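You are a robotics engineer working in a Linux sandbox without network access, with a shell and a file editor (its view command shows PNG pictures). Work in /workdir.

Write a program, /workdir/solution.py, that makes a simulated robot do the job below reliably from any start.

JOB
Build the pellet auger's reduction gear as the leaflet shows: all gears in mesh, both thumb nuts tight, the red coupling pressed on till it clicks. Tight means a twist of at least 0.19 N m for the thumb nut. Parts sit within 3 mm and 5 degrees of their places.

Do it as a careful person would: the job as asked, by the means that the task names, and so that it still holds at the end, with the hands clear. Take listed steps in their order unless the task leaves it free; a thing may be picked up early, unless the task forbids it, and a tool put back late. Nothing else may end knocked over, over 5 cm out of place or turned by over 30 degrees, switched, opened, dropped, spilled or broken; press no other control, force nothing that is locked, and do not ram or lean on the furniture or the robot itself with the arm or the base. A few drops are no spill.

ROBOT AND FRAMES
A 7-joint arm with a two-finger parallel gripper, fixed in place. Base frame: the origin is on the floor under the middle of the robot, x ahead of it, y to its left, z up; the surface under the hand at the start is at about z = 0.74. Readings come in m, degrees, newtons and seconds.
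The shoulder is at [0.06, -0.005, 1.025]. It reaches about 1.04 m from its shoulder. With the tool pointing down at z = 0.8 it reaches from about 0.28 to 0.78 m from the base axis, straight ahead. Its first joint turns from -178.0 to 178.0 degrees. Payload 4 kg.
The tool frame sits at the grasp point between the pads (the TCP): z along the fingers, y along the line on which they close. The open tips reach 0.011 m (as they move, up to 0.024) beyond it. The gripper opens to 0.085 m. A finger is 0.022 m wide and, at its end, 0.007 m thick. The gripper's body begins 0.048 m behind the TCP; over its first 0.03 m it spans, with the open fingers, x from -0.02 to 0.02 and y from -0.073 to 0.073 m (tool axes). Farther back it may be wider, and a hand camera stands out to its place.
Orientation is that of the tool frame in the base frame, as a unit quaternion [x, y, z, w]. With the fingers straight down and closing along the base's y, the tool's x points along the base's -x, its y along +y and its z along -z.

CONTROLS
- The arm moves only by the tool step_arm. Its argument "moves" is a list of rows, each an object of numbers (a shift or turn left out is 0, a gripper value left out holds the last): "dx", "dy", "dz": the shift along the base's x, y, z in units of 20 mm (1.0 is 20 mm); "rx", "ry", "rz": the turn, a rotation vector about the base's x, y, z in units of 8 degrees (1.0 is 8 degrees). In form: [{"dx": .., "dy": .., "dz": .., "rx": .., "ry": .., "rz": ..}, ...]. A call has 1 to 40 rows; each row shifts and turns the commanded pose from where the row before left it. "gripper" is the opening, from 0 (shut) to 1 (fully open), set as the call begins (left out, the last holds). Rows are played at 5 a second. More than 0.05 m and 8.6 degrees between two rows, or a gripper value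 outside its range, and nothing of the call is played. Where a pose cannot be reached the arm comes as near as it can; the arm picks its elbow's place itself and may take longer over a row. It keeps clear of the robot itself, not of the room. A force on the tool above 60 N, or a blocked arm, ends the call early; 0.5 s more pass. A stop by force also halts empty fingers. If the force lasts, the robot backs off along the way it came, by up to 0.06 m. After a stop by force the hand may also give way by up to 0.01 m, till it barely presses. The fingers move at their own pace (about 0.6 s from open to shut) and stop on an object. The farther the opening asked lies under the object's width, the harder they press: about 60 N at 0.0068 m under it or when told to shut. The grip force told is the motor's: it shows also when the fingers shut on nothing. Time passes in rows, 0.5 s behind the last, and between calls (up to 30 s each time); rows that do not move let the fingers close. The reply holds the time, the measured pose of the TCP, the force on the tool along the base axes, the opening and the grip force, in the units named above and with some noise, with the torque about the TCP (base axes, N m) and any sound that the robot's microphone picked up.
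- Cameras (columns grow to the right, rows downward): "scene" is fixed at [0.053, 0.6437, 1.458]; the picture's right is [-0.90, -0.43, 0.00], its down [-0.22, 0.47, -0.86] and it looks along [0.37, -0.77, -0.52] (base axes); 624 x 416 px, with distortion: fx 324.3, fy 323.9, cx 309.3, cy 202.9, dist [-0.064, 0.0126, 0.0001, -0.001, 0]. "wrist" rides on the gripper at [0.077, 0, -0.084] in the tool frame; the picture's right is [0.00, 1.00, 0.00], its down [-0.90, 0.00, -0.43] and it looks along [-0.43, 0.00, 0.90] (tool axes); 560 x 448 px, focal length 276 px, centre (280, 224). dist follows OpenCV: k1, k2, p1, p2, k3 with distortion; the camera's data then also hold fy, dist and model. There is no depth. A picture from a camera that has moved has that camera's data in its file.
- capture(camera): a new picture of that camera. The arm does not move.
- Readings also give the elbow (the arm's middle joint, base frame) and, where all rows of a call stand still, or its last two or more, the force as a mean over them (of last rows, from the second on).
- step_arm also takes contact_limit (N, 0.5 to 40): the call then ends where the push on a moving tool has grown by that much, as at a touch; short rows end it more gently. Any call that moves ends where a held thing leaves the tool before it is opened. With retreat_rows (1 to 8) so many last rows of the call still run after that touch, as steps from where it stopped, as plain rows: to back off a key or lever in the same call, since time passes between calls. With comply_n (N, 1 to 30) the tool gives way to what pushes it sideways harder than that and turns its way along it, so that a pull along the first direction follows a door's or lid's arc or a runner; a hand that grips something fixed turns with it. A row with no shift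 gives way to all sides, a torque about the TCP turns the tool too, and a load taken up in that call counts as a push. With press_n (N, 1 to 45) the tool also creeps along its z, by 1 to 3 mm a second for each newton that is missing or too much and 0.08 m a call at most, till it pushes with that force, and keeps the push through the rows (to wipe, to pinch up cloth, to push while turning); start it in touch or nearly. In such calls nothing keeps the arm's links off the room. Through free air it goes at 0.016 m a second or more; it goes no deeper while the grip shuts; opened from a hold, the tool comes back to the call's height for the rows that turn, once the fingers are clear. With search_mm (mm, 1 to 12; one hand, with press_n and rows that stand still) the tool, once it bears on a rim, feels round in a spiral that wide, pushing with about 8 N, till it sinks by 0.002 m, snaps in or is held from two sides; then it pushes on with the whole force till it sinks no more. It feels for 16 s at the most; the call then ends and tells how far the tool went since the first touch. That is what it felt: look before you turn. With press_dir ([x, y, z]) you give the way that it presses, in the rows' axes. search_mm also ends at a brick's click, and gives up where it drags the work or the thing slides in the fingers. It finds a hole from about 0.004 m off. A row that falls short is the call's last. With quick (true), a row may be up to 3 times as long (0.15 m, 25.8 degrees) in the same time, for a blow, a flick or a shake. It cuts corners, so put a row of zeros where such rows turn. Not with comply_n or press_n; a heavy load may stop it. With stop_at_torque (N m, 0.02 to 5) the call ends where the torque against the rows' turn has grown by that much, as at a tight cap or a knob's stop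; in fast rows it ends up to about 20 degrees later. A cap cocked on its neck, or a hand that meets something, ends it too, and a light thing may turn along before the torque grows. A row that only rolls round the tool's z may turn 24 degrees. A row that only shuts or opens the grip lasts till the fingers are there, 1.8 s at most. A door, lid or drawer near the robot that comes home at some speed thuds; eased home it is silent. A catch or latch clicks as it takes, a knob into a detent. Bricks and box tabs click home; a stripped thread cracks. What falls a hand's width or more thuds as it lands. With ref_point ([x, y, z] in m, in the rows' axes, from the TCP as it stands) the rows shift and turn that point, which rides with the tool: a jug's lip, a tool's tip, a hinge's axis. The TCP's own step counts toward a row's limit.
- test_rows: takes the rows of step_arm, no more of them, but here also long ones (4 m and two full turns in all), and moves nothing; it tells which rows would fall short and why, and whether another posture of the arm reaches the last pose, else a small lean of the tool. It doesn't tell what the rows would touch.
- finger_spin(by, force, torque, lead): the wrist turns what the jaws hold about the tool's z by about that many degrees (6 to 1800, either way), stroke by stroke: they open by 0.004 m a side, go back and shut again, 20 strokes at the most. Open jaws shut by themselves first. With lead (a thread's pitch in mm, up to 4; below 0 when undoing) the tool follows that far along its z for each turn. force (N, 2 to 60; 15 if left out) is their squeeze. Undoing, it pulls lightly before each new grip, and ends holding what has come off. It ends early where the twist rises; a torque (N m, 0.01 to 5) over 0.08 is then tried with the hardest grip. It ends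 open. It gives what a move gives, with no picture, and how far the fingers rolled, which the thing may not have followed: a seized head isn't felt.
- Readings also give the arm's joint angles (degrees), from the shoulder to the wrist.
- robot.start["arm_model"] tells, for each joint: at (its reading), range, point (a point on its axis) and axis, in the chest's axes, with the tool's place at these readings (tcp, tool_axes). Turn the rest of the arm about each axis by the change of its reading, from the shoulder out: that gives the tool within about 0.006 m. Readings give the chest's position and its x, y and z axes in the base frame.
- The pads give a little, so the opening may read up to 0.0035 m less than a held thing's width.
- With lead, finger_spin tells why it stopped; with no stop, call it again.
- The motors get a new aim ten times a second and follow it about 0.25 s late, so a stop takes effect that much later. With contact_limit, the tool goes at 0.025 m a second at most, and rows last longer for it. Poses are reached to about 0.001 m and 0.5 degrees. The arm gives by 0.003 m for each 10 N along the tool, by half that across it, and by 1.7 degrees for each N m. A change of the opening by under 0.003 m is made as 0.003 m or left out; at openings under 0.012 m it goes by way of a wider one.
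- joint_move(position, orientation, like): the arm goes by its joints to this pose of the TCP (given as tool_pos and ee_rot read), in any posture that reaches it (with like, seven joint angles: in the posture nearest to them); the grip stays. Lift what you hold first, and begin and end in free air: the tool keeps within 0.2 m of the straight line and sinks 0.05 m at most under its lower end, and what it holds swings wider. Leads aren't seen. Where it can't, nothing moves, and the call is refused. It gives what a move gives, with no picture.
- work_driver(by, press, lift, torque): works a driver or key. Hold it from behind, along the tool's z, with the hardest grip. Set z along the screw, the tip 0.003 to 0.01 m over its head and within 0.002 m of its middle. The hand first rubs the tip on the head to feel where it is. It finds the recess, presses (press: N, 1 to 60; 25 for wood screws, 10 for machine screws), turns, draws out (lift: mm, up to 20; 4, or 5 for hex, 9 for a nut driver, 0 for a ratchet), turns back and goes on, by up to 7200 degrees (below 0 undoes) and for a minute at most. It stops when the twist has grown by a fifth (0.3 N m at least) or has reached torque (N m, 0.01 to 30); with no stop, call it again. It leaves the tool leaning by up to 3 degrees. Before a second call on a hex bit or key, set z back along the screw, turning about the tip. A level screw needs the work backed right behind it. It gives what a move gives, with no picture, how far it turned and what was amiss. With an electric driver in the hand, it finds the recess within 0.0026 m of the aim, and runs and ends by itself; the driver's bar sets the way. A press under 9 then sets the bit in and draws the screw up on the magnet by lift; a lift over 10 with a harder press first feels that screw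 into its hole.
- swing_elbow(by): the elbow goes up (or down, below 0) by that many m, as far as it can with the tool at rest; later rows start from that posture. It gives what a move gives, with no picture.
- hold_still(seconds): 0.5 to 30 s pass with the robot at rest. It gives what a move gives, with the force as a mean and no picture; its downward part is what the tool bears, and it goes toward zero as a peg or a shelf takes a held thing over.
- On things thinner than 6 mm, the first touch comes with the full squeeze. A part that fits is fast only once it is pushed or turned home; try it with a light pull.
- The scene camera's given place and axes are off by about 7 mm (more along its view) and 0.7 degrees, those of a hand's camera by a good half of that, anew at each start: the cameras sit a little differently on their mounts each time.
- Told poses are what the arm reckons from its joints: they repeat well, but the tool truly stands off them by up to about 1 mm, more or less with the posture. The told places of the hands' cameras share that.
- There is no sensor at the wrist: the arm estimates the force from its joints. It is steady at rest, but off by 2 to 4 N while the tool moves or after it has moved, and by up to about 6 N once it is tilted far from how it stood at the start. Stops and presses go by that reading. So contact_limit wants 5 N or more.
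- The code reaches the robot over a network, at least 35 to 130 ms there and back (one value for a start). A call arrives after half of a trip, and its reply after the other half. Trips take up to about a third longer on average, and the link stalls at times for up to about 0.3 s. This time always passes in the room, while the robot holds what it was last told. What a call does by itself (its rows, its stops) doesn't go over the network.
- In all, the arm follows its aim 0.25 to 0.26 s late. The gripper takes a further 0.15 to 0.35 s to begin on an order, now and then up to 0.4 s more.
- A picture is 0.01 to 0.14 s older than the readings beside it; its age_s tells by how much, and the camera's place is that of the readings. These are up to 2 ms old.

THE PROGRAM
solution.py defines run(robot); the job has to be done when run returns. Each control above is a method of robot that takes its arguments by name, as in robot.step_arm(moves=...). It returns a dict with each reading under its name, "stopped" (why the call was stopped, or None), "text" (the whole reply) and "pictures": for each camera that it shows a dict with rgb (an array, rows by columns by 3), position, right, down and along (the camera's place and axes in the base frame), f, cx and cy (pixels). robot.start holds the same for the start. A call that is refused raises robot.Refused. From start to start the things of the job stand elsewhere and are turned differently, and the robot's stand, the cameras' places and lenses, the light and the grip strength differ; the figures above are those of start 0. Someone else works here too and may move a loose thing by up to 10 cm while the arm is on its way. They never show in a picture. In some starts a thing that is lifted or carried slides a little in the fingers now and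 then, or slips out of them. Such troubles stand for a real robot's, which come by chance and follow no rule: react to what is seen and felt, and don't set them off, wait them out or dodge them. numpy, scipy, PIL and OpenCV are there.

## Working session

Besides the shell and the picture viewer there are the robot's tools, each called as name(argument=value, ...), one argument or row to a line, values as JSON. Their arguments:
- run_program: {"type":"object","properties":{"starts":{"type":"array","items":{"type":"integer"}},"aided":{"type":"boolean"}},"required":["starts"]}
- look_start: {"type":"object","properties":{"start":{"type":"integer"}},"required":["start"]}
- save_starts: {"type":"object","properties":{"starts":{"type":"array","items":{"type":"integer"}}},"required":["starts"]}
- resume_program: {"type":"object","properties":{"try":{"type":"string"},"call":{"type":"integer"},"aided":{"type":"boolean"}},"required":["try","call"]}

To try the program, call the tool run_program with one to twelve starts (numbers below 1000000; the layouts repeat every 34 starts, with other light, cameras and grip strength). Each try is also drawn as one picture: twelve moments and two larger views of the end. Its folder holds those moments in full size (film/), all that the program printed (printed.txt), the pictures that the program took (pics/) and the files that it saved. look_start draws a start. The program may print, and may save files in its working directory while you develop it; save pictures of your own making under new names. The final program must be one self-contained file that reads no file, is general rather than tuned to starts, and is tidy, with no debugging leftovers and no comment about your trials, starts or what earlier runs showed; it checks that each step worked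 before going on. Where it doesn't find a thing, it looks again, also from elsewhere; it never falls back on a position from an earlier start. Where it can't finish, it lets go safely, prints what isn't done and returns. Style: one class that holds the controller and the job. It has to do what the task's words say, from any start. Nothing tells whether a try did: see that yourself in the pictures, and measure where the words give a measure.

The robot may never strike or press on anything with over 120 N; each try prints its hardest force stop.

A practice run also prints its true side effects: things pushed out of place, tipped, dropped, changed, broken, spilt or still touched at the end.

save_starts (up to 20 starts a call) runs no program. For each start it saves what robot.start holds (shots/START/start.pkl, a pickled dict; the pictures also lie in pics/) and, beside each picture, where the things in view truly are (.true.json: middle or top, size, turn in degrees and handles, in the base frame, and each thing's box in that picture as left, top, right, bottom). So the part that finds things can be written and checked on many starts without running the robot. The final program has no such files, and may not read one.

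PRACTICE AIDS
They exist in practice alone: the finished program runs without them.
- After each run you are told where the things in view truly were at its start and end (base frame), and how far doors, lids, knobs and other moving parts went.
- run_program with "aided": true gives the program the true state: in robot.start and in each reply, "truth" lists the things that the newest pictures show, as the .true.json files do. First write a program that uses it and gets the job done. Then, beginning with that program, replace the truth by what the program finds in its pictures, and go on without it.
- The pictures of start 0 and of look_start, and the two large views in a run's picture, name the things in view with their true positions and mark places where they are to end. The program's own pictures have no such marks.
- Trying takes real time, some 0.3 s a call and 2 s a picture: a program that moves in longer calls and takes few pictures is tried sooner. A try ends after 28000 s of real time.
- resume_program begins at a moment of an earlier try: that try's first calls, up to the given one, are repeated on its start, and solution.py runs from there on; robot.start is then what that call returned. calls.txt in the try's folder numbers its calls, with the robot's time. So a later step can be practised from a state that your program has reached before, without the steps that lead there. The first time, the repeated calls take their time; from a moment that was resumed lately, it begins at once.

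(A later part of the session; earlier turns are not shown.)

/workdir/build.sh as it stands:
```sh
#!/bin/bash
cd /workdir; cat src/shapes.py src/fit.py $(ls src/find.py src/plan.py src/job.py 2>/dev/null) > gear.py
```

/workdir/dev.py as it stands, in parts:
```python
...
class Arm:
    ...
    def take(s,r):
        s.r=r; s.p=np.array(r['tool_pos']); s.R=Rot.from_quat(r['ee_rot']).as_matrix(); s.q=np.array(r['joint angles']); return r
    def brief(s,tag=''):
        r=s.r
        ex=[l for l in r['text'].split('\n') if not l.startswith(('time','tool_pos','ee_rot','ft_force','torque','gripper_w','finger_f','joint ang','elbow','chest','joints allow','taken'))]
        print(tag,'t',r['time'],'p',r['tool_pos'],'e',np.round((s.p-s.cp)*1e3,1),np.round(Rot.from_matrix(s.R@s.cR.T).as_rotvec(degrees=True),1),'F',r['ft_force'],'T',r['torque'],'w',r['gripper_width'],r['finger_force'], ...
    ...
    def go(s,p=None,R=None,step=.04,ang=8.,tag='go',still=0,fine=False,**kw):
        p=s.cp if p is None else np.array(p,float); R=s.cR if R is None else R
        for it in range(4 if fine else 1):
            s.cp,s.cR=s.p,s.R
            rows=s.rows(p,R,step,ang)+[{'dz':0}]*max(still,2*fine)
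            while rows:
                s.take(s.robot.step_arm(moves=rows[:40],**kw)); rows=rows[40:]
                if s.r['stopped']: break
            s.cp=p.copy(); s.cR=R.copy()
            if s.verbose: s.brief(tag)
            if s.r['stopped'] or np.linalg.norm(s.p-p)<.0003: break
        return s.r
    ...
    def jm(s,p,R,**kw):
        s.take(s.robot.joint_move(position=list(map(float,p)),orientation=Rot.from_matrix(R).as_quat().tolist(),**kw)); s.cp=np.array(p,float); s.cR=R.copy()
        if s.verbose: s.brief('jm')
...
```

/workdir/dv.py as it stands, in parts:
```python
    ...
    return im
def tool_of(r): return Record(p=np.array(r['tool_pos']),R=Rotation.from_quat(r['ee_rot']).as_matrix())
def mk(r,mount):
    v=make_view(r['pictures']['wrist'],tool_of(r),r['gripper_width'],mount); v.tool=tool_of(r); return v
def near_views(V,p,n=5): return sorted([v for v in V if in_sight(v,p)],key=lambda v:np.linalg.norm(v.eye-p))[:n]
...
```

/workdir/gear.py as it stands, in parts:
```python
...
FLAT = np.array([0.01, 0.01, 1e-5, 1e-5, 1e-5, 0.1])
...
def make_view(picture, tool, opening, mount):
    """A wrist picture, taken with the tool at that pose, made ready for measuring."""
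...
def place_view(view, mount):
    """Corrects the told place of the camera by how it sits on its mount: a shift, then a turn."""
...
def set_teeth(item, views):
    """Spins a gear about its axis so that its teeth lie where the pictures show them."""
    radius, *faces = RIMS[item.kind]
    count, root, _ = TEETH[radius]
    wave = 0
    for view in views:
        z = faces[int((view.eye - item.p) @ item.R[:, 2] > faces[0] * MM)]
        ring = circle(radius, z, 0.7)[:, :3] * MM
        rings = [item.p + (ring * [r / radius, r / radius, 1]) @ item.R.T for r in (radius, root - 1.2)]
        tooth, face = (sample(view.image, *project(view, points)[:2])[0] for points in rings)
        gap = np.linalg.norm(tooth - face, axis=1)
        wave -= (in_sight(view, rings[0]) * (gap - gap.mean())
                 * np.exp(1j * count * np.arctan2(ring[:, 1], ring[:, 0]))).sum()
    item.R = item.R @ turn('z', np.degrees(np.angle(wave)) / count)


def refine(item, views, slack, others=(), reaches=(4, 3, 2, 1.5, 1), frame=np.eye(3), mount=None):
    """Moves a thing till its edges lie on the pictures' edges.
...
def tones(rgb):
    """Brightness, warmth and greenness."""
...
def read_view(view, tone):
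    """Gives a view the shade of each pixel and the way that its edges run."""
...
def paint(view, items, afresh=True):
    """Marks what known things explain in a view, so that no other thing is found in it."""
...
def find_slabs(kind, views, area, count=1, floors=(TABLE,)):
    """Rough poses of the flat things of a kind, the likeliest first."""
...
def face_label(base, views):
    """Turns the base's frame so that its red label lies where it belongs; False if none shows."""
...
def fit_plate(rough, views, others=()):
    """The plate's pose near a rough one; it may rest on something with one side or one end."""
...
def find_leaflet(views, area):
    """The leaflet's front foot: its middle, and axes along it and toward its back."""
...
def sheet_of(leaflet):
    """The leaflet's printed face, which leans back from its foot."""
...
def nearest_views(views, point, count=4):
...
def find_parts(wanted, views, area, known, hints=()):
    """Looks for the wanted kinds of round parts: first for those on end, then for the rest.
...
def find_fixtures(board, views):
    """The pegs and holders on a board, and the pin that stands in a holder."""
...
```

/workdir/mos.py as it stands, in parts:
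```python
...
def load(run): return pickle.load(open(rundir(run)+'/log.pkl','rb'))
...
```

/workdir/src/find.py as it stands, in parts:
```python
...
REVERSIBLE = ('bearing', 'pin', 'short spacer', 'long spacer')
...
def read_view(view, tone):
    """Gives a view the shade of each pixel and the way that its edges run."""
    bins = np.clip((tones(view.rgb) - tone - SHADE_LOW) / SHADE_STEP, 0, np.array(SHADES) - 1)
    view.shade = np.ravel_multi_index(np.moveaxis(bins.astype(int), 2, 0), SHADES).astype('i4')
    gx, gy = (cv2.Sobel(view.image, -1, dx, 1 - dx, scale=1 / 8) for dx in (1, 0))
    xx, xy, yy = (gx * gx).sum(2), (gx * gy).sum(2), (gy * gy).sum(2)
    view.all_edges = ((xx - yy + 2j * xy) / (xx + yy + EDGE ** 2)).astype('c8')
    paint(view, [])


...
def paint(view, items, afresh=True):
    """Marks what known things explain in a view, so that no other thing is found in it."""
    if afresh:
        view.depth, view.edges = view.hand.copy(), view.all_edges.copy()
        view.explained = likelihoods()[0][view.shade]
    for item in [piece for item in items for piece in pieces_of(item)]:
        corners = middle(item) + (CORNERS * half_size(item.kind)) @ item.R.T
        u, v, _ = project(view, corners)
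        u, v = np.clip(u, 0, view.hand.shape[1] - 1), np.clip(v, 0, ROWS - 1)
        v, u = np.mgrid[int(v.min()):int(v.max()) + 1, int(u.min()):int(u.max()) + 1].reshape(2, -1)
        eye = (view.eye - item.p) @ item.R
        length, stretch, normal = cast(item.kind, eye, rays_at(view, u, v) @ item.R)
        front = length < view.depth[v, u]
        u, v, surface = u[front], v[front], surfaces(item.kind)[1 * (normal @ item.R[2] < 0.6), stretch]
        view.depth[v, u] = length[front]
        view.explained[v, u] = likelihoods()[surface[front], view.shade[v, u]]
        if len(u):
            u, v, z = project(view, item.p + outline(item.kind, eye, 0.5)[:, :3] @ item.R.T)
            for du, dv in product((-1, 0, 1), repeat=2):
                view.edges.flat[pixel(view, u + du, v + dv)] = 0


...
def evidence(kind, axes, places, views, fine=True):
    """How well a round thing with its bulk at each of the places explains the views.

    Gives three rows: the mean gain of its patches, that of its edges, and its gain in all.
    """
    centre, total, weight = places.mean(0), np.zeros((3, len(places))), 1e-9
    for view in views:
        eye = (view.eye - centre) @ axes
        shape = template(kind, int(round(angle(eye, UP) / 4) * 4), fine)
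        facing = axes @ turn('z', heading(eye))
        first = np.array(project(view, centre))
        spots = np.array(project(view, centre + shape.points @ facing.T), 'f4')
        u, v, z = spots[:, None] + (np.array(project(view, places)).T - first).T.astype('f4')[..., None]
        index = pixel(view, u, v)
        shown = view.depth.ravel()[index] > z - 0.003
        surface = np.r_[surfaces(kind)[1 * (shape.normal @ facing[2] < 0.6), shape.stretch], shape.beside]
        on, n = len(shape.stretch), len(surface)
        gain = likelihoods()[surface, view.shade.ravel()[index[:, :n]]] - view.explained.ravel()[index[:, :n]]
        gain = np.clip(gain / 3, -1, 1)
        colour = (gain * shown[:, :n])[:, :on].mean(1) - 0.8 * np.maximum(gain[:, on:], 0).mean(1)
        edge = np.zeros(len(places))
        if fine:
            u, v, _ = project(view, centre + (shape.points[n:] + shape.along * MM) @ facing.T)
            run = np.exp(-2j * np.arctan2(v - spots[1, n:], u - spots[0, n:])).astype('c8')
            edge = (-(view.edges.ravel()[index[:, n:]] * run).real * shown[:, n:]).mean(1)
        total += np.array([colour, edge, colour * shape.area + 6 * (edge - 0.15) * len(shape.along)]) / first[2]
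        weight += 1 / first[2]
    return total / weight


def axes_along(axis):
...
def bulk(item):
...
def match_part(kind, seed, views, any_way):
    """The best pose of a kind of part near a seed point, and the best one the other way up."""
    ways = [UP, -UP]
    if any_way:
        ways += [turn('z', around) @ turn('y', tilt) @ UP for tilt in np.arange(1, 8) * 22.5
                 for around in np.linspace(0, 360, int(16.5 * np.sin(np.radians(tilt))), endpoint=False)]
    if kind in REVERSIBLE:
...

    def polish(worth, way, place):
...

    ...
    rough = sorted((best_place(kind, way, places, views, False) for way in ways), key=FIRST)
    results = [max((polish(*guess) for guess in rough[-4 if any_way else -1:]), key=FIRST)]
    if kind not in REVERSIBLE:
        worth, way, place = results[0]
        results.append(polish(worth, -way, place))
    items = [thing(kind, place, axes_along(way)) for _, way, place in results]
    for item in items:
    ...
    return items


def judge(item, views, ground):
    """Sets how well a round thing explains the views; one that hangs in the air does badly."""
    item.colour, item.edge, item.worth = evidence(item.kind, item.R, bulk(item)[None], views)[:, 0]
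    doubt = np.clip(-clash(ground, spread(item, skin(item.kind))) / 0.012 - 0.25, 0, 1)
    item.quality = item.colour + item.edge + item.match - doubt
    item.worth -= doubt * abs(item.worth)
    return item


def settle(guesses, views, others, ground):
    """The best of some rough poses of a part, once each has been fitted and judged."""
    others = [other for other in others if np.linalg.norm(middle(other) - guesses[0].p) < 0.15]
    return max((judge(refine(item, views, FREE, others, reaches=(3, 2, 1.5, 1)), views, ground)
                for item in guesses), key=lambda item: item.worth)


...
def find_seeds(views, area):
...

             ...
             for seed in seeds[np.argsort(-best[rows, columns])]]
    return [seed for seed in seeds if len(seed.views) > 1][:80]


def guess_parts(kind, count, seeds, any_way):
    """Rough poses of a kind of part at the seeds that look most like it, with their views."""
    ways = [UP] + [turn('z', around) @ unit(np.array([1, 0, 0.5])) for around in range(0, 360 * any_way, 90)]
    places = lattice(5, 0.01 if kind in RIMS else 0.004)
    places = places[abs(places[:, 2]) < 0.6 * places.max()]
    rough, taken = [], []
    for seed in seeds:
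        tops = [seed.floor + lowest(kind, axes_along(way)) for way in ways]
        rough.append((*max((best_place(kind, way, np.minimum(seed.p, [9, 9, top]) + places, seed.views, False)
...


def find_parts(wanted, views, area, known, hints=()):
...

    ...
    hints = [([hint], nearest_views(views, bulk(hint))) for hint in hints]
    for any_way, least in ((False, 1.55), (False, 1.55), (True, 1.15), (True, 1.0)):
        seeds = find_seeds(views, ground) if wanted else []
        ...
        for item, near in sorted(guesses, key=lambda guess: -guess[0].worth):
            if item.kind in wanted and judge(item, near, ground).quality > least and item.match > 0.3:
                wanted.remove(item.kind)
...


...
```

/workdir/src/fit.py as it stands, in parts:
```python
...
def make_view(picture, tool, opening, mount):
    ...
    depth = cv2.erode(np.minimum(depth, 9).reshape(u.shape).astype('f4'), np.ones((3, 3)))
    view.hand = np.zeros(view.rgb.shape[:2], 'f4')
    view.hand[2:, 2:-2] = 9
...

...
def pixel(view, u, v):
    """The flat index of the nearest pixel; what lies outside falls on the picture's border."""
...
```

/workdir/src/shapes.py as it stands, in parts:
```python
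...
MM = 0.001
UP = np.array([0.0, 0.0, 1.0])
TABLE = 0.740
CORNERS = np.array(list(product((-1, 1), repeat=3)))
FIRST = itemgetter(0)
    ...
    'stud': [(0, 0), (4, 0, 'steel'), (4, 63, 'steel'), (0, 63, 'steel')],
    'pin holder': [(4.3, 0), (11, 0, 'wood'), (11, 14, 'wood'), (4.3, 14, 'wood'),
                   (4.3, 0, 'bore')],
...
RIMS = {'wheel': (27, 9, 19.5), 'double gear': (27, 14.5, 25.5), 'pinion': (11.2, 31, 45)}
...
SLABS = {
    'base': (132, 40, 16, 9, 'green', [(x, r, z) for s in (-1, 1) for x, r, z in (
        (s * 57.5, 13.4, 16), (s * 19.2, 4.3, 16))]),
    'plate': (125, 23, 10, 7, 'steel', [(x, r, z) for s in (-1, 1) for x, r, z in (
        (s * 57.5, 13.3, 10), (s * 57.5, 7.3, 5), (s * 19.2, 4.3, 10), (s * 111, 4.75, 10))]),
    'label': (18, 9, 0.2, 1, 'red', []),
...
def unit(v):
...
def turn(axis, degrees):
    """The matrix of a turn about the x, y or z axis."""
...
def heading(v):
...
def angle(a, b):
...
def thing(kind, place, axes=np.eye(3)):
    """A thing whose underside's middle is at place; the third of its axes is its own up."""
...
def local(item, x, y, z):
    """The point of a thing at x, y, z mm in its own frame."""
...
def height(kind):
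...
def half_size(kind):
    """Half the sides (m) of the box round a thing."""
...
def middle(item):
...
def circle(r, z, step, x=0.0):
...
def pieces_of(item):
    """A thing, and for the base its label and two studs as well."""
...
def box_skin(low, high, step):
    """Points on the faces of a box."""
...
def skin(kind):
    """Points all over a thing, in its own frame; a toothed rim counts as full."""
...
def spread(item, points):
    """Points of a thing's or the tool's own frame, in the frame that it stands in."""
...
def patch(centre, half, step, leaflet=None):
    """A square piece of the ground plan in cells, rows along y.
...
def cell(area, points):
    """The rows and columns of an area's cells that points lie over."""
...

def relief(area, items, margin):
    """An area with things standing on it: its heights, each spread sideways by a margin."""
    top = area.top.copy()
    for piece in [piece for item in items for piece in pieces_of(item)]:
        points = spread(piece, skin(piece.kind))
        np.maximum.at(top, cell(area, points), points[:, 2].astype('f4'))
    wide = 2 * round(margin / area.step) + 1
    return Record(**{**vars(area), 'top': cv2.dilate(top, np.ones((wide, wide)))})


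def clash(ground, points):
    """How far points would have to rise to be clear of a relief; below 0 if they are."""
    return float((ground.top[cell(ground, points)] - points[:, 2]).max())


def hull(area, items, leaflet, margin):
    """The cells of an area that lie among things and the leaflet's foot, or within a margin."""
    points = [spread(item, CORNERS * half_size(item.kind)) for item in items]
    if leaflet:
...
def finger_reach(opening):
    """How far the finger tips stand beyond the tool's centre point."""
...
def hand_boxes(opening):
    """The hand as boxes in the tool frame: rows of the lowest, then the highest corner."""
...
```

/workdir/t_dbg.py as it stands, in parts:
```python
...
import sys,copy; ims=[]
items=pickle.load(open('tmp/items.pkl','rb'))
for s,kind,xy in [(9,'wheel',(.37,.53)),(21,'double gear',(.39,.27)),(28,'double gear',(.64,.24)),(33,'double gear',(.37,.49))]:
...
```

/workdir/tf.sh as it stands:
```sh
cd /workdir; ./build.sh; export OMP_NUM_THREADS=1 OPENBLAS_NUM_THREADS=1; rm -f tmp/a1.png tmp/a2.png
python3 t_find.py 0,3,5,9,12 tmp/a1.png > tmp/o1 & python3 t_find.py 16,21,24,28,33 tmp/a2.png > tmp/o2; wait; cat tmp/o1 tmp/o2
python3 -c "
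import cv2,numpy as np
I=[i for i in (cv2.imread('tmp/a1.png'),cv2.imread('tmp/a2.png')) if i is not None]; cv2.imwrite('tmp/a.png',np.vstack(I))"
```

View /workdir/tmp/a.png

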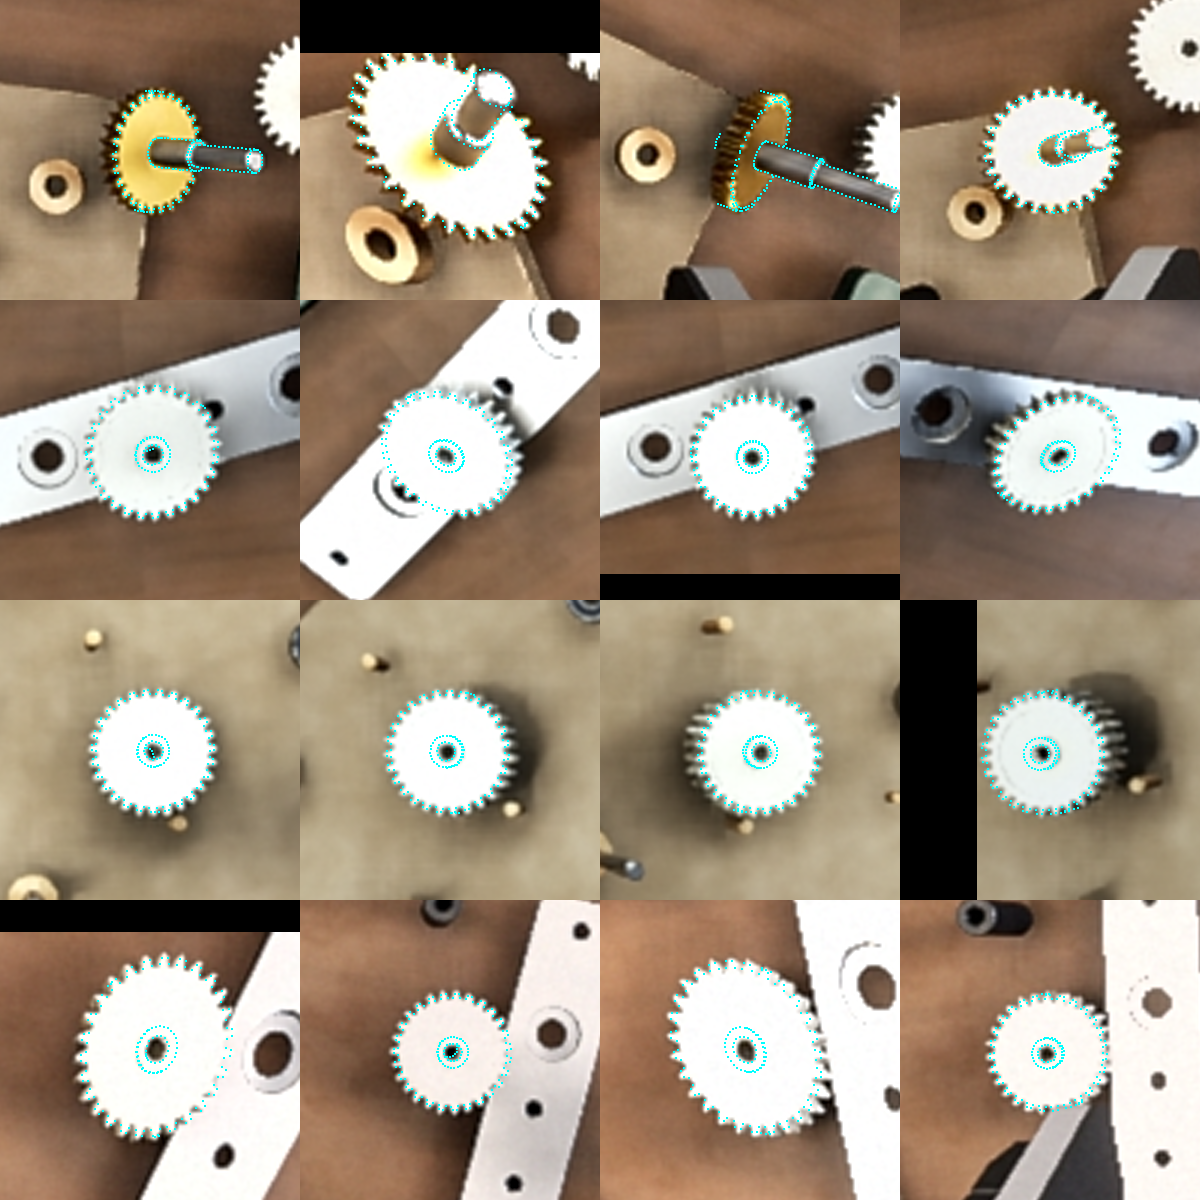

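```bash
cd /workdir; python3 - <<'E'
f=open('src/find.py').read()
f=f.replace('''    results = [max((polish(*guess) for guess in rough[-4 if any_way else -1:]), key=FIRST)]
    if kind not in REVERSIBLE:
        worth, way, place = results[0]
        results.append(polish(worth, -way, place))
''','''    results = sorted((polish(*guess) for guess in rough[-4 if any_way else -1:]), key=FIRST)[-2:]
    if kind not in REVERSIBLE:
        worth, way, place = results[-1]
        results.append(polish(worth, -way, place))
''')
f=f.replace('"""The best pose of a kind of part near a seed point, and the best one the other way up."""','"""The best poses of a kind of part near a seed point, and the best one the other way up."""')
f=f.replace("    item.worth -= doubt * abs(item.worth)\n","""    overturned = item.kind not in REVERSIBLE and item.R[2, 2] < -0.5
    item.worth = max(item.worth, 0) * (0.3 + item.match) * (1 - doubt) * (0.85 if overturned else 1)
""")
f=f.replace('''    return max((judge(refine(item, views, FREE, others, reaches=(3, 2, 1.5, 1)), views, ground)
''','''    reaches = (5, 4, 3, 2, 2, 1.5, 1) if guesses[0].kind in RIMS else (3, 2, 1.5, 1)
    return max((judge(refine(item, views, FREE, others, reaches), views, ground)
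''')
f=f.replace("""    ways = [UP] + [turn('z', around) @ unit(np.array([1, 0, 0.5])) for around in range(0, 360 * any_way, 90)]
""","""    ways = [UP] + [turn('z', around) @ turn('y', tilt) @ UP for tilt in (45, 90)
                   for around in range(0, 360 * any_way, 60)]
""")
f=f.replace("    for seed in seeds:\n        tops","    for seed in seeds[:25 if any_way else 80]:\n        tops")
f=f.replace("if len(seed.views) > 1][:80]","if len(seed.views) > 1]")
open('src/find.py','w').write(f)
E
bash tf.sh
```

```text
START 0
   plate (1, 3) 0.55
   found nut          tilt   3 c 0.76 e 0.71 m 0.68 q 2.15 w  658 (5, 177) [ 0.67 -0.52  0.74] 3
   MISSING [] 7.0s
   true nut          tilt 177 c 0.79 e 0.71 m 0.64 q 2.13 w  628 (1, 3) [ 0.68 -0.52  0.76] 3
        seed 5 [-3.61 -4.2   3.98]
START 3
   plate (1, 5) 0.50
   MISSING [] 7.7s
START 5
   plate (1, 0) 0.60
   MISSING [] 11.6s
START 9
   plate (1, 1) 0.71
   MISSING [] 6.6s
START 12
   plate (0, 1) 0.83
   MISSING [] 7.6s
START 16
   plate (1, 2) 0.54
   MISSING [] 8.2s
START 21
   plate (1, 2) 0.64
   MISSING ['double gear'] 8.5s
   true double gear  tilt   0 c 0.27 e 0.22 m 0.58 q 1.07 w  558 (0, 0) [0.39 0.27 0.75] 4
        seed 2 [-11.72 -18.82  -4.45]
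START 24
   plate (3, 6) 0.46
   MISSING ['bearing'] 8.7s
   true bearing      tilt   3 c -0.06 e 0.01 m 0.12 q 0.07 w    0 (1, 3) [ 0.26 -0.1   0.74] 3
        seed 1 [-40.32  34.73  71.26]
START 28
   plate (1, 4) 0.64
   MISSING [] 12.5s
START 33
   plate (0, 2) 0.65
   MISSING [] 7.7s
```

```bash
cd /workdir; python3 -c "
import pickle
print({tuple(pickle.load(open(f'shots/{s}/start.pkl','rb'))['chest position']) for s in range(34)})"
python3 - <<'E'
f=open('src/find.py').read()
f=f.replace('''    """Sets how well a round thing explains the views; one that hangs in the air does badly."""''','''    """Sets how well a round thing explains the views; hanging in the air or sunk, it does badly."""''')
f=f.replace('''    doubt = np.clip(-clash(ground, spread(item, skin(item.kind))) / 0.012 - 0.25, 0, 1)
''','''    points = spread(item, skin(item.kind))
    sunk = (ground.floor[cell(ground, points)] - points[:, 2]).max()
    doubt = np.clip(max(-clash(ground, points) - 0.003, sunk - 0.0015) / 0.012, 0, 1)
''')
f=f.replace("(True, 1.15), (True, 1.0))","(True, 1.15), (True, 0.9))")
f=f.replace("judge(item, near, ground).quality > least and item.match > 0.3:","judge(item, near, ground).quality > least and plausible(item):")
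f=f.replace('''def settle(''','''def plausible(item):
    return item.match > (0.3 if item.quality > 1.15 else 0.45)


def settle(''')
f=f.replace("    view.all_edges = (","    view.edges = (").replace("view.depth, view.edges = view.hand.copy(), view.all_edges.copy()","view.depth, view.unclaimed = view.hand.copy(), np.ones(view.hand.shape, bool)")
f=f.replace("view.edges.flat[pixel(view, u + du, v + dv)] = 0","view.unclaimed.flat[pixel(view, u + du, v + dv)] = False")
f=f.replace("edge = (-(view.edges.ravel()[index[:, n:]] * run).real * shown[:, n:]).mean(1)","index, shown = index[:, n:], shown[:, n:] & view.unclaimed.ravel()[index[:, n:]]\n            edge = (-(view.edges.ravel()[index] * run).real * shown).mean(1)")
open('src/find.py','w').write(f)
s=open('src/shapes.py').read()
a=s.index('def relief('); b=s.index('def clash(')
s=s[:a]+'''def relief(area, items, margin):
    """An area with things standing on it.

    top holds their heights, spread sideways by a margin; floor those of the table and boards.
    """
    top, floor = area.top.copy(), np.full_like(area.top, TABLE)
    for piece in [piece for item in items for piece in pieces_of(item)]:
        points = spread(piece, skin(piece.kind))
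        np.maximum.at(top, cell(area, points), points[:, 2].astype('f4'))
        if piece.kind == 'board':
            corners = spread(piece, CORNERS * (half_size('board') - 0.003))
            corners = cv2.convexHull(np.c_[cell(area, corners)[::-1]].astype('i4'))
            cv2.fillConvexPoly(floor, corners, piece.p[2] + height('board'))
    wide = 2 * round(margin / area.step) + 1
    return Record(**{**vars(area), 'top': cv2.dilate(top, np.ones((wide, wide))), 'floor': floor})


'''+s[b:]
open('src/shapes.py','w').write(s)
t=open('src/fit.py').read()
t=t.replace("view.hand = np.zeros(view.rgb.shape[:2], 'f4')","view.hand = np.zeros(view.rgb.shape[:2], 'f2')")
t+='''

def fit_held(held, view, tool):
    """A held part's pose in the tool's frame, as a picture shows it; it may have slid or swung."""
    view = Record(**{**vars(view), 'eye': (view.eye - tool.p) @ tool.R, 'axes': tool.R.T @ view.axes})
    pads, tries = UP * (finger_reach(held.width) - 0.006), []
    starts = [(x, z, None) for x in (-6, -3, 0, 3, 6) for z in (-4, 0, 4, 8)]
    for x, z, swing in starts + [(0, 0, swing) for swing in (-24, -12, -5, 0, 5, 12, 24)]:
        spin = turn('y', swing or 0)
        item = thing(held.kind, pads + spin @ (held.p - pads) + np.array([x, 0, z]) * MM, spin @ held.R)
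        refine(item, [view], [0.002, 0.0004, 0.001, 0.003, 0.003 if swing is None else 0.1, 0.003],
               reaches=(3, 2, 1.5, 1))
        moved = np.linalg.norm(middle(item) - middle(held)) / MM
        tries.append((item.match - 0.012 * moved - (0 if swing is None else 0.06), item))
    item = max(tries, key=FIRST)[1]
    upright = Rotation.align_vectors(item.R[:, 2], held.R[:, 2])[0].as_matrix() @ held.R
    return Record(kind=held.kind, p=item.p, R=upright, width=held.width, match=item.match)
'''
open('src/fit.py','w').write(t)
E
cat > src/plan.py <<'E'


# ------------------------------------------------------------------------------------------------
# Planning: where to grip a part, how to bring it to its goal, and the way there
# ------------------------------------------------------------------------------------------------

SHOULDER = np.array([0.06, -0.005, 1.025])
UPPER_ARM, FOREARM, HAND = 0.4208, 0.3143, 0.3095
DOWN = np.diag([1.0, -1.0, -1.0])
# The stretches by which each part can be gripped: from z, to z and width (mm).
GRIPS = {
    'bearing': [(0, 8, 25.6)], 'pin': [(0, 57, 8)], 'short spacer': [(0, 13, 14.8)],
    'long spacer': [(0, 41, 17.6)], 'wheel': [(44, 76, 9.7), (19.5, 44, 13.5), (9, 19.5, 58)],
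    'double gear': [(14.5, 25.5, 58), (0, 14.5, 25.6)], 'pinion': [(45, 69.5, 9.7), (31, 45, 25.6)],
    'nut': [(7, 17, 25.4)], 'coupling': [(0, 24, 24.8)], 'plate': [(0, 10, 46)],
}
# The tilts at which a part may be set down. Under 40 degrees it rights itself, a bearing always.
RESTS = {
    'bearing': (0, 15, 30, 45, 60), 'pin': (90,), 'short spacer': (0, 15, 90), 'long spacer': (0, 90),
    'wheel': (0, 50), 'double gear': (0, 15, 45, 80), 'pinion': (0, 90), 'nut': (0, 15, 55, 80),
    'coupling': (0, 15, 30, 90), 'plate': (0,),
}
SKEWS = sorted(range(-180, 180, 10), key=abs)
ROOM = 0.010


def pose(place, axes):
    return Record(p=np.array(place, float), R=axes)


def raised(tool, by):
    return pose(tool.p + UP * by, tool.R)


def tool_for(goal, held):
    """The tool's pose that brings a part, held so in the tool's frame, to a goal."""
    axes = goal.R @ held.R.T
    return pose(goal.p - axes @ held.p, axes)


def carried(tool, held):
    return thing(held.kind, spread(tool, held.p), tool.R @ held.R)


def pointing(azimuth, tilt):
    """The tool's axes with its camera toward an azimuth, and the fingers tilted that way."""
    return turn('z', azimuth) @ turn('y', -tilt) @ DOWN


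def bearing_of(point):
    """How far out a point lies from the arm's first axis, and at which azimuth."""
    away = point - SHOULDER
    return np.hypot(*away[:2]), heading(away)


def posture(tool):
    """The elbow's bend and the wrist's three angles, with the elbow right above the arm."""
    wrist = tool.p - tool.R[:, 2] * HAND - SHOULDER
    reach = np.linalg.norm(wrist)
    bend, dip = np.degrees(np.arccos(np.clip([
        (reach ** 2 - UPPER_ARM ** 2 - FOREARM ** 2) / (2 * UPPER_ARM * FOREARM),
        (reach ** 2 - UPPER_ARM ** 2 + FOREARM ** 2) / (2 * FOREARM * reach)], -1, 1)))
    axes = (turn('z', heading(wrist)) @ turn('y', angle(wrist, UP) + dip)).T @ tool.R
    swivel = (heading(axes[:, 2]) + 90) % 180 - 90
    axes = turn('z', -swivel) @ axes
    pitch = heading(axes[[2, 0], 2])
    return bend, -swivel, pitch, -heading(turn('y', -pitch) @ -axes[:, 0])


def strain(tool):
    """How awkward a pose is for the arm; infinite if it is out of reach."""
    bend, swivel, pitch, roll = np.abs(posture(tool))
    if not 19 < bend < 143 or pitch > 110 or roll > 150 or angle(tool.R[:, 2], -UP) > 76:
        return np.inf
    return (max(0, 35 - bend) / 25 + max(0, bend - 135) / 16 + max(0, pitch - 95) / 20
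            + (roll / 150) ** 2 / 2 + swivel / 90 * max(0.2, 2 - pitch / 20) + angle(tool.R[:, 2], -UP) / 80)


@lru_cache(None)
def hand_points(opening):
    """Points on the hand at an opening (mm); all but the fingers get a margin."""
    boxes = hand_boxes(opening * MM)
    return np.vstack([box_skin(box[:3], box[3:], 0.007) for box in boxes[:-3]]
                     + [box_skin(box[:3] - 0.005, box[3:] + 0.005, 0.012) for box in boxes[-3:]])


def hand_clash(ground, tool, width):
    """How far the hand would have to rise to open and shut round a part of that width."""
    opening = width + ROOM
    sunk = pose(spread(tool, UP * max(0, finger_reach(width) - finger_reach(opening))), tool.R)
    return clash(ground, spread(sunk, hand_points(round(opening / MM)))) + 0.001


def hold_cost(held, low, high):
    """How poor a hold on the stretch from low to high is; infinite if it is none."""
    reach = finger_reach(held.width)
    if held.kind == 'plate':
        overlap = high - (reach - held.p[2]) / held.R[2, 2] / MM if abs(held.R[2, 2]) > 0.9 else 0
        return abs(held.p[0]) / 0.04 + 2 * (1 - overlap / high) if overlap > 4 else np.inf
    x, _, z = (spread(held, np.linspace(low, high, 30)[:, None] * UP * MM) - UP * reach).T / MM
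    overlap = (np.clip(-z / 3, 0, 1) * np.clip((11 - abs(x)) / 2, 0, 1) * (z > -36)).mean() * (high - low)
    x, y, z = spread(held, skin(held.kind)[::3]).T
    pinched = (abs(x) < 0.0125) & (z < reach + 0.001) & (abs(y) > held.width / 2 + 0.001)
    if overlap < 2.5 or pinched.any() or z.min() < -0.03:
        return np.inf
    return 2 * max(0, 1 - overlap / min(high - low - 2, 20))


def grasps(part, skew, grounds):
    """The ways to grip a part with the fingers skew degrees off its axis: cost, tool and hold."""
    close, wide = grounds
    frame = part.R if part.kind == 'plate' else axes_along(part.R[:, 2])
    turns = product((0, 180), (0, -8, 8, -16, 16)) if part.kind == 'plate' else product(range(0, 360, 15), [0])
    for around, roll in turns:
        seat = frame @ turn('z', around)
        axes = seat @ turn('x', roll) @ pointing(0, skew)
        effort = strain(pose(middle(part) - axes[:, 2] * 0.022, axes)) + abs(roll) / 12
        if effort == np.inf or abs(axes[2, 1]) > 0.45:
            continue
        for rank, (low, high, width) in enumerate(GRIPS[part.kind]):
            tips = [(8 * np.sin(np.radians(skew)), z) for z in np.arange(low + 1, high + 4, 2 + (high - low) // 12)]
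            for x, z in tips if part.kind != 'plate' else product((0, -12, 12, -25, 25), (2, 4)):
                tool = pose(part.p + seat @ [x, 0, z] * MM - axes[:, 2] * finger_reach(width * MM), axes)
                lift = max(0, hand_clash(close, tool, width * MM))
                if lift > 0.012:
                    continue
                tool = raised(tool, lift)
                held = Record(kind=part.kind, p=(part.p - tool.p) @ axes * [1, 0, 1], R=pointing(0, skew).T,
                              width=width * MM)
                cost = effort + 0.3 * rank + hold_cost(held, low, high)
                if cost < np.inf:
                    lever = np.hypot(*(bulk(part) - spread(tool, UP * 0.015))[:2])
                    yield cost + 5 * lever + 0.6 * (hand_clash(wide, tool, held.width) > 0.001), tool, held


def plan_carry(part, goals, pick_grounds, put_grounds, most_skew, fall):
    """The best grip on a part and the goal to bring it to with that grip, or None.

    Goals are poses of the part, with a cost. It may be let go up to fall above its goal.
    """
    ways = [part]
    if part.kind in REVERSIBLE:
        ways.append(thing(part.kind, local(part, 0, 0, height(part.kind) / MM), part.R @ DOWN))
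    best = Record(cost=np.inf)
    for skew in [skew for skew in SKEWS if abs(skew) <= most_skew]:
        base_cost, releases, options = abs(skew) / 40, {}, None
        if base_cost >= best.cost:
            break
        for cost, tool, held in sorted((g for way in ways for g in grasps(way, skew, pick_grounds)), key=FIRST):
            if options is None:
                options = sorted(((goal.cost + strain(tool_for(goal, held)), goal) for goal in goals), key=FIRST)
            if not options or base_cost + cost + options[0][0] >= best.cost:
                break
            key = (*np.round(held.p / MM), held.width)
            if key not in releases:
                releases[key] = best_release(held, options, put_grounds, fall)
            extra, goal, lift = releases[key]
            if base_cost + cost + extra < best.cost:
                best = Record(cost=base_cost + cost + extra, tool=tool, held=held, goal=goal, lift=lift)
    return best if best.cost < np.inf else None


def best_release(held, options, grounds, fall):
    """The cost, the goal and the height over it at which the hand has room to let a part go."""
    best = (np.inf, None, 0)
    for cost, goal in options:
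        if cost >= best[0]:
            break
        tool = tool_for(goal, held)
        lift = max(0, hand_clash(grounds[0], tool, held.width) - 0.001)
        if lift <= fall:
            tight = hand_clash(grounds[1], raised(tool, lift), held.width) > 0.003
            best = min(best, (cost + lift / fall + 0.4 * tight, goal, lift), key=FIRST)
    return best


def rest_goals(part, ground, inside):
    """Poses in which a part could be set down on a free spot, inside a region."""
    step = cv2.morphologyEx(ground.floor, cv2.MORPH_GRADIENT, np.ones((3, 3))) > 0.002
    free = inside & ~step & (ground.top < ground.floor + 0.002)
    room = cv2.distanceTransform(free.astype('u1'), cv2.DIST_L2, 5) * ground.step
    places = ground.corner + np.indices(room.shape).T * ground.step
    worth = (np.minimum(room, 0.07) - 0.1 * abs(np.linalg.norm(places - SHOULDER[:2], axis=2) - 0.5)
             - 0.04 * np.linalg.norm(places - part.p[:2], axis=2))
    worth[room < half_size(part.kind)[1] + 0.008] = -9
    tilt_now, goals = angle(part.R[:, 2], UP), []
    for _ in range(30 if part.kind == 'plate' else 4):
        _, best, _, (u, v) = cv2.minMaxLoc(worth)
        if best == -9:
            break
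        cv2.circle(worth, (u, v), 10 if part.kind == 'plate' else 30, -9, -1)
        for around, tilt in product(range(0, 360, 15), {s * t for t in RESTS[part.kind] for s in (-1, 1)}):
            goal = thing(part.kind, [0, 0, 0], turn('z', around) @ turn('y', tilt))
            goal.p += np.r_[places[v, u], 0] - bulk(goal)
            points = spread(goal, skin(part.kind)[::7])
            lift = ground.floor[v, u] - points[:, 2].min()
            if inside[cell(ground, points)].all() and clash(ground, points) < lift + 0.001:
                stays_tilted = abs(tilt) > 40 and part.kind != 'bearing'
                outward = goal.R[:2, 2] @ unit(places[v, u] - SHOULDER[:2])
                goal.p[2] += lift
                goal.cost = (abs(tilt) / 30 - 20 * best
                             + stays_tilted * (2 + outward + 2 * (abs(tilt) > tilt_now - 20)))
                goals.append(goal)
    return goals


def arc_form(tool, twist):
    """A pose as distance, azimuth, height, lean (two angles) and the roll nearest to twist."""
    out, azimuth = bearing_of(tool.p)
    axes = turn('z', -azimuth) @ tool.R
    lean = Rotation.align_vectors(axes[:, 2], -UP)[0]
    roll = (heading(lean.inv().apply(axes[:, 0])) - twist + 180) % 360 - 180 + twist
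    return np.array([out, azimuth, tool.p[2], *lean.as_rotvec(degrees=True)[:2], roll])


def route(start, twist, goal, points, ground):
    """Poses from start to goal: up, round the arm's first axis clear of the ground, and down.

    twist is how far the wrist is wound at the start; points are what moves with the tool.
    """
    _, swivel, _, roll = posture(goal)
    a, b = arc_form(start, twist), arc_form(goal, swivel + roll)
    sweep = np.radians(abs(b[1] - a[1])) * 0.6
    count = int(max(np.linalg.norm(goal.p - start.p) / 0.03, sweep / 0.03,
                    (abs(b[1] + b[5] - a[1] - a[5]) + np.linalg.norm((b - a)[3:5])) / 7.5)) + 1
    poses = []
    for share in np.linspace(0, 1, count + 1):
        out, azimuth, z, lean_x, lean_y, roll = a + (b - a) * share
        out = min(out, max(0.6, a[0] - sweep * share, b[0] - sweep * (1 - share)))
        axes = Rotation.from_rotvec([lean_x, lean_y, 0], degrees=True).as_matrix() @ pointing(roll, 0)
        poses.append(pose(SHOULDER * [1, 1, 0] + turn('z', azimuth) @ [out, 0, z], turn('z', azimuth) @ axes))
    levels = [tool.p[2] + max(0, clash(ground, spread(tool, points)) + 0.012) for tool in poses]
    levels = ndimage.maximum_filter1d(levels, 3)
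    levels = np.minimum(np.maximum.accumulate(levels), np.maximum.accumulate(levels[::-1])[::-1])
    return [raised(tool, level - tool.p[2]) for tool, level in zip(poses, levels)] + [goal]
E
bash tf.sh 2>&1 | grep -v plate
```

```text
{(-0.0, 0.0, 1.0247), (0.0001, -0.0001, 1.025), (-0.0001, 0.0001, 1.025), (-0.0, -0.0001, 1.0247), (-0.0003, 0.0, 1.0246), (0.0001, 0.0, 1.0248), (-0.0001, -0.0, 1.025), (-0.0001, 0.0001, 1.0249), (-0.0, 0.0001, 1.0248), (-0.0001, -0.0, 1.0249), (-0.0001, 0.0001, 1.0248), (-0.0001, -0.0001, 1.025), (-0.0, 0.0, 1.0249), (-0.0002, -0.0001, 1.0249), (-0.0001, -0.0, 1.0248), (0.0002, 0.0001, 1.0247), (0.0, -0.0, 1.0248), (-0.0001, -0.0, 1.0247), (0.0001, 0.0001, 1.0248), (-0.0, -0.0001, 1.0248)}
START 0
   MISSING [] 7.7s
START 3
   MISSING [] 7.7s
START 5
   MISSING [] 14.1s
START 9
   MISSING [] 12.8s
START 12
   MISSING [] 11.2s
START 16
   MISSING [] 8.9s
START 21
   MISSING ['double gear'] 9.3s
   true double gear  tilt   0 c 0.27 e 0.22 m 0.58 q 1.07 w  558 (0, 0) [0.39 0.27 0.75] 4
        seed 2 [-11.72 -18.82  -4.45]
START 24
   MISSING ['bearing'] 11.6s
   true bearing      tilt   3 c -0.06 e 0.01 m 0.12 q 0.07 w    0 (1, 3) [ 0.26 -0.1   0.74] 3
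        seed 1 [-40.32  34.73  71.26]
START 28
   MISSING ['double gear'] 20.4s
   true double gear  tilt   0 c 0.85 e 0.28 m 0.68 q 1.80 w 1899 (1, 0) [0.64 0.24 0.75] 4
        seed 0 [ -0.95 -18.11 -20.57]
START 33
   MISSING [] 12.3s
[ WARN:0@0.007] global loadsave.cpp:275 findDecoder imread_('tmp/a1.png'): can't open/read file: check file path/integrity
```

```bash
cd /workdir; cat > src/job.py <<'E'


# ------------------------------------------------------------------------------------------------
# The job
# ------------------------------------------------------------------------------------------------

def step(kind, x, seat, mouth, skew, fall, shaft=0, tight=False):
    """A step of the leaflet; lengths are in mm, in the frame of the base.

    The part goes in at x. Its underside first meets something at the height mouth and ends at
    seat. It may be held up to skew degrees off its axis and let go up to fall above its seat.
    shaft is the width of what stands out of it then; tight tells that it has to be pressed on.
    """
    return Record(kind=kind, x=x, seat=seat, mouth=mouth, skew=skew, fall=fall, shaft=shaft, tight=tight)


STEPS = [
    step('pin', -19.2, 6, 16, 70, 1),
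    step('pin', 19.2, 6, 16, 70, 1),
    step('bearing', -57.5, 11, 16, 0, 2.5),
    step('bearing', 57.5, 11, 16, 0, 2.5),
    step('short spacer', 19.2, 16, 63, 70, 38, shaft=8),
    step('wheel', -57.5, 10.5, 19, 70, 1),
    step('double gear', -19.2, 16, 63, 30, 1, shaft=8),
    step('short spacer', -19.2, 43, 63, 70, 12, shaft=8),
    step('double gear', 19.2, 29, 63, 30, 1, shaft=8),
    step('long spacer', -111, 16, 79, 70, 45, shaft=8),
    step('long spacer', 111, 16, 79, 70, 45, shaft=8),
    step('pinion', 57.5, 11.5, 19, 70, 1),
    step('plate', 0, 57, 79, 20, 1),
    step('bearing', -57.5, 62, 87, 0, 6, shaft=9.7, tight=True),
    step('bearing', 57.5, 62, 81.5, 0, 6, shaft=9.7, tight=True),
    step('nut', -111, 67, 79, 0, 1),
    step('nut', 111, 67, 79, 0, 1),
    step('coupling', -57.5, 71, 87, 0, 1, tight=True),
]
ATTEMPTS = 10
NUT_TORQUE = 0.26
HARDEST_PUSH = 52
FULL_OPENING = 0.085
CAMERA = np.array([0.077, 0, -0.085])
WORK_MIDDLE, WORK_HALF = (0.4, 0.15), 0.85
# The rings of a survey: the camera's distance, height and tilt, and its azimuths about the base.
RINGS = ((0.42, 1.06, 20, range(-60, 61, 30)), (0.60, 1.06, 20, range(60, -61, -20)),
         (0.72, 1.13, 30, range(-55, 56, 22)))


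class Setback(Exception):
    """An attempt has gone wrong; the message says what was seen or felt."""


class GearJob:
    """The controller of the arm, what is known of the table, and the job."""

    def __init__(self, robot):
        self.robot = robot
        self.mount = np.zeros(6)
        self.tone = self.base = self.leaflet = self.floor_plan = None
        self.fixtures, self.loose, self.phantoms = [], [], []
        self.done = 0
        self.held = None
        self.clicked = False
        self.note(robot.start)
        self.aim = self.tool

    # The arm ------------------------------------------------------------------------------------

    def note(self, reply):
        self.tool = pose(reply['tool_pos'], Rotation.from_quat(reply['ee_rot']).as_matrix())
        self.opening, self.joints = reply['gripper_width'], reply['joint angles']
        self.force = np.array(reply.get('mean force', reply['ft_force']))
        self.stopped = reply['stopped'] or ''
        self.clicked |= 'click' in reply['text']

    def call(self, name, **arguments):
        """Runs a control, and checks that a held part is still held as it was."""
        try:
            self.note(getattr(self.robot, name)(**arguments))
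        except self.robot.Refused as refusal:
            raise Setback(f'{name} was refused: {refusal}') from refusal
        self.aim = self.tool
        if self.held and ('left the tool' in self.stopped or self.opening < self.held.width - 0.004):
            raise Setback(f'the {self.held.kind} slipped from the fingers')

    def follow(self, poses, stride=0.04, still=0, **options):
        """Moves the tool in straight lines through poses; a stop ends it."""
        rows, last = [], self.aim
        for goal in poses:
            shift = goal.p - last.p
            spin = Rotation.from_matrix(goal.R @ last.R.T).as_rotvec(degrees=True)
            count = int(max(np.linalg.norm(shift) / stride, np.linalg.norm(spin) / 8.4)) + 1
            values = (np.r_[shift / 0.02, spin / 8] / count).tolist()
            rows += [dict(zip(('dx', 'dy', 'dz', 'rx', 'ry', 'rz'), values))] * count
            last = goal
        rows += [{'dz': 0}] * still
        for first in range(0, len(rows), 40):
            self.call('step_arm', moves=rows[first:first + 40], **options)
            if self.stopped:
                return
        if self.is_at(last, 0.0012, 1):
            self.aim = pose(0.7 * last.p + 0.3 * self.tool.p, self.tool.R)

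    def is_at(self, goal, shift, degrees):
        return (np.linalg.norm(goal.p - self.tool.p) < shift
                and np.degrees(Rotation.from_matrix(goal.R @ self.tool.R.T).magnitude()) < degrees)

    def grip(self, opening):
        self.follow([], still=1, gripper=min(1, opening / FULL_OPENING))

    def rise(self, by, **options):
        self.follow([raised(self.aim, by)], **{'stride': 0.015, **options})

    def touch(self, goal, stride=0.0025, limit=6):
        """Moves gently toward a goal; tells whether something was touched."""
        self.follow([goal], stride, contact_limit=limit)
        return bool(self.stopped)

    def travel(self, goal, opening=None, exact=True):
        """Goes to a pose over everything that is known; if not exact, as near above it as is clear."""
        options = {} if opening is None else {'gripper': min(1, opening / FULL_OPENING)}
        points = hand_points(round(max(self.opening, opening or 0) / MM))
        if self.held:
            points = np.vstack([points, spread(self.held, skin(self.held.kind)[::7])])
        ground = self.ground(0.016)
        if not exact:
            goal = raised(goal, max(0, clash(ground, spread(goal, points)) + 0.012))
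        poses = route(self.aim, self.joints[4] + self.joints[6], goal, points, ground)
        self.follow(poses, 0.033 if self.held else 0.045, still=2, **options)
        for _ in range(2):
            if exact and not self.stopped and self.is_at(goal, 0.03, 15) and not self.is_at(goal, 0.002, 1.5):
                self.follow([goal], 0.015, still=2)
        if self.stopped:
            raise Setback(f'the arm was stopped on its way: {self.stopped}')
        if exact and not self.is_at(goal, 0.004, 3):
            raise Setback('the arm fell short of a pose')

    def unwind(self, azimuth):
        """Brings the arm, high over the table, into its plain posture."""
        self.rise(max(0, 1.0 - self.tool.p[2]), stride=0.04)
        self.call('joint_move', position=(SHOULDER + turn('z', azimuth) @ [0.45, 0, 0]).tolist(),
                  orientation=Rotation.from_matrix(pointing(azimuth, 0)).as_quat().tolist(),
                  like=[-azimuth, 15, 0, 95, 0, 70, 0])

    def push(self, home, most):
        """Presses straight down till the tool is at the height home and stalls, or the force is most.

        The arm gives way sideways under the load; each short stroke takes that back.
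        """
        line, rest, sent = self.tool.p, self.force, np.zeros(3)
        trail = [(self.tool.p[2], 0)]
        while trail[-1][1] < most and len(trail) < 40:
            load = self.force - rest
            side = line - self.tool.p + 0.00015 * np.sign(load) * np.maximum(abs(load) - 3, 0)
            stroke = np.r_[np.clip(0.8 * side[:2], -0.002, 0.002),
                           -np.clip(0.0003 * (most + 1 - trail[-1][1]), 0.0005, 0.0025)]
            sent += stroke
            self.call('step_arm', moves=[dict(zip(('dx', 'dy', 'dz'), (stroke / 0.02).tolist())), {'dz': 0}])
            z, force = self.tool.p[2], self.force[2] - rest[2]
            stalled = any(force > earlier + 12 and level < z + 0.0006 for level, earlier in trail)
            trail.append((z, force))
            if self.stopped or z < home - 0.004 or (z < home + 0.0015 and stalled):
                break
        level = self.tool.p[2]
        if not self.stopped:
            self.aim = pose(line + sent, self.tool.R)
            self.follow([pose([*line[:2], level + 0.0005], self.tool.R)], 0.004, still=1)
        return level

    # What is known ------------------------------------------------------------------------------

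    def slot(self, task, z=None):
        """A step's part on the base: in its seat, or at height z above it."""
        return thing(task.kind, local(self.base, task.x, 0, task.seat if z is None else z), self.base.R)

    def assembly(self):
        return [self.base] + [self.slot(task) for task in STEPS[:self.done]] if self.base else []

    def known(self, but=None):
        return self.assembly() + self.fixtures + [part for part in self.loose if part is not but]

    def ground(self, margin, but=None):
        if self.floor_plan is None:
            self.floor_plan = patch(WORK_MIDDLE, WORK_HALF, 0.002, self.leaflet)
        return relief(self.floor_plan, self.known(but), margin)

    def missing(self):
        kinds = [task.kind for task in STEPS[self.done:]]
        for part in self.loose:
            kinds.remove(part.kind)
        return kinds

    def forget(self, parts):
        self.loose = [part for part in self.loose if not any(part is other for other in parts)]

    # Looking ------------------------------------------------------------------------------------

    def look(self):
        picture = self.robot.capture(camera='wrist')['pictures']['wrist']
        return make_view(picture, self.tool, self.opening, self.mount)

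    def look_from(self, tools):
        """Views from poses of the tool, with the hand open."""
        views = []
        for tool in tools:
            self.travel(tool, FULL_OPENING, exact=False)
            views.append(self.look())
        if self.tone is None:
            self.tone = np.median([np.median(tones(view.rgb[:250:4, ::4]), (0, 1)) for view in views], 0)
        for view in views:
            read_view(view, self.tone)
        return views

    def look_round(self, rings, azimuth):
        return self.look_from(
            pose(SHOULDER * [1, 1, 0] + turn('z', azimuth + a) @ ([out, 0, z] - pointing(0, tilt) @ CAMERA),
                 pointing(azimuth + a, tilt)) for out, z, tilt, azimuths in rings for a in azimuths)

    def look_at(self, point, away=0.115, sides=((0, -0.06), (0, 0.06))):
        """Views of a point from some way off, shifted out and sideways."""
        out, azimuth = bearing_of(point)
        axes = pointing(azimuth, np.clip((out - 0.55) * 110, 0, 35))
        centre = point - axes[:, 2] * away + turn('z', azimuth) @ [max(-0.02, 0.24 - out), 0, 0]
        tools = [pose(centre + turn('z', azimuth) @ [ahead, side, 0], axes) for ahead, side in sides]
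        if np.linalg.norm(tools[0].p - self.tool.p) > np.linalg.norm(tools[-1].p - self.tool.p):
            tools.reverse()
        return self.look_from(tools)

    def explain(self, views):
        for view in views:
            paint(view, [sheet_of(self.leaflet)] * bool(self.leaflet) + self.known())

    def find_base(self, views, area):
        """Finds the base afresh, with whatever is already built on it."""
        for view in views:
            paint(view, [sheet_of(self.leaflet)] * bool(self.leaflet))
        for base in find_slabs('base', views, area):
            near = nearest_views(views, base.p, 8)
            if near and refine(base, near, FLAT, reaches=(12, 8, 6, 4, 3, 2, 1.5, 1)).match > 0.2:
                if face_label(base, near):
                    self.base = base
                    return True
        return False

    def check_base(self, views, others=()):
        """Corrects the base's place by new views; False if it isn't where it was."""
        base = thing('base', self.base.p, self.base.R)
        refine(base, views, FLAT * [0.3, 0.3, 1, 1, 1, 0.3], self.assembly()[1:] + list(others),
               reaches=(6, 4, 3, 2, 1.5, 1))
        if base.match > 0.3:
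            self.base = base
        return base.match > 0.3

    def find_plate(self, views, area):
        self.explain(views)
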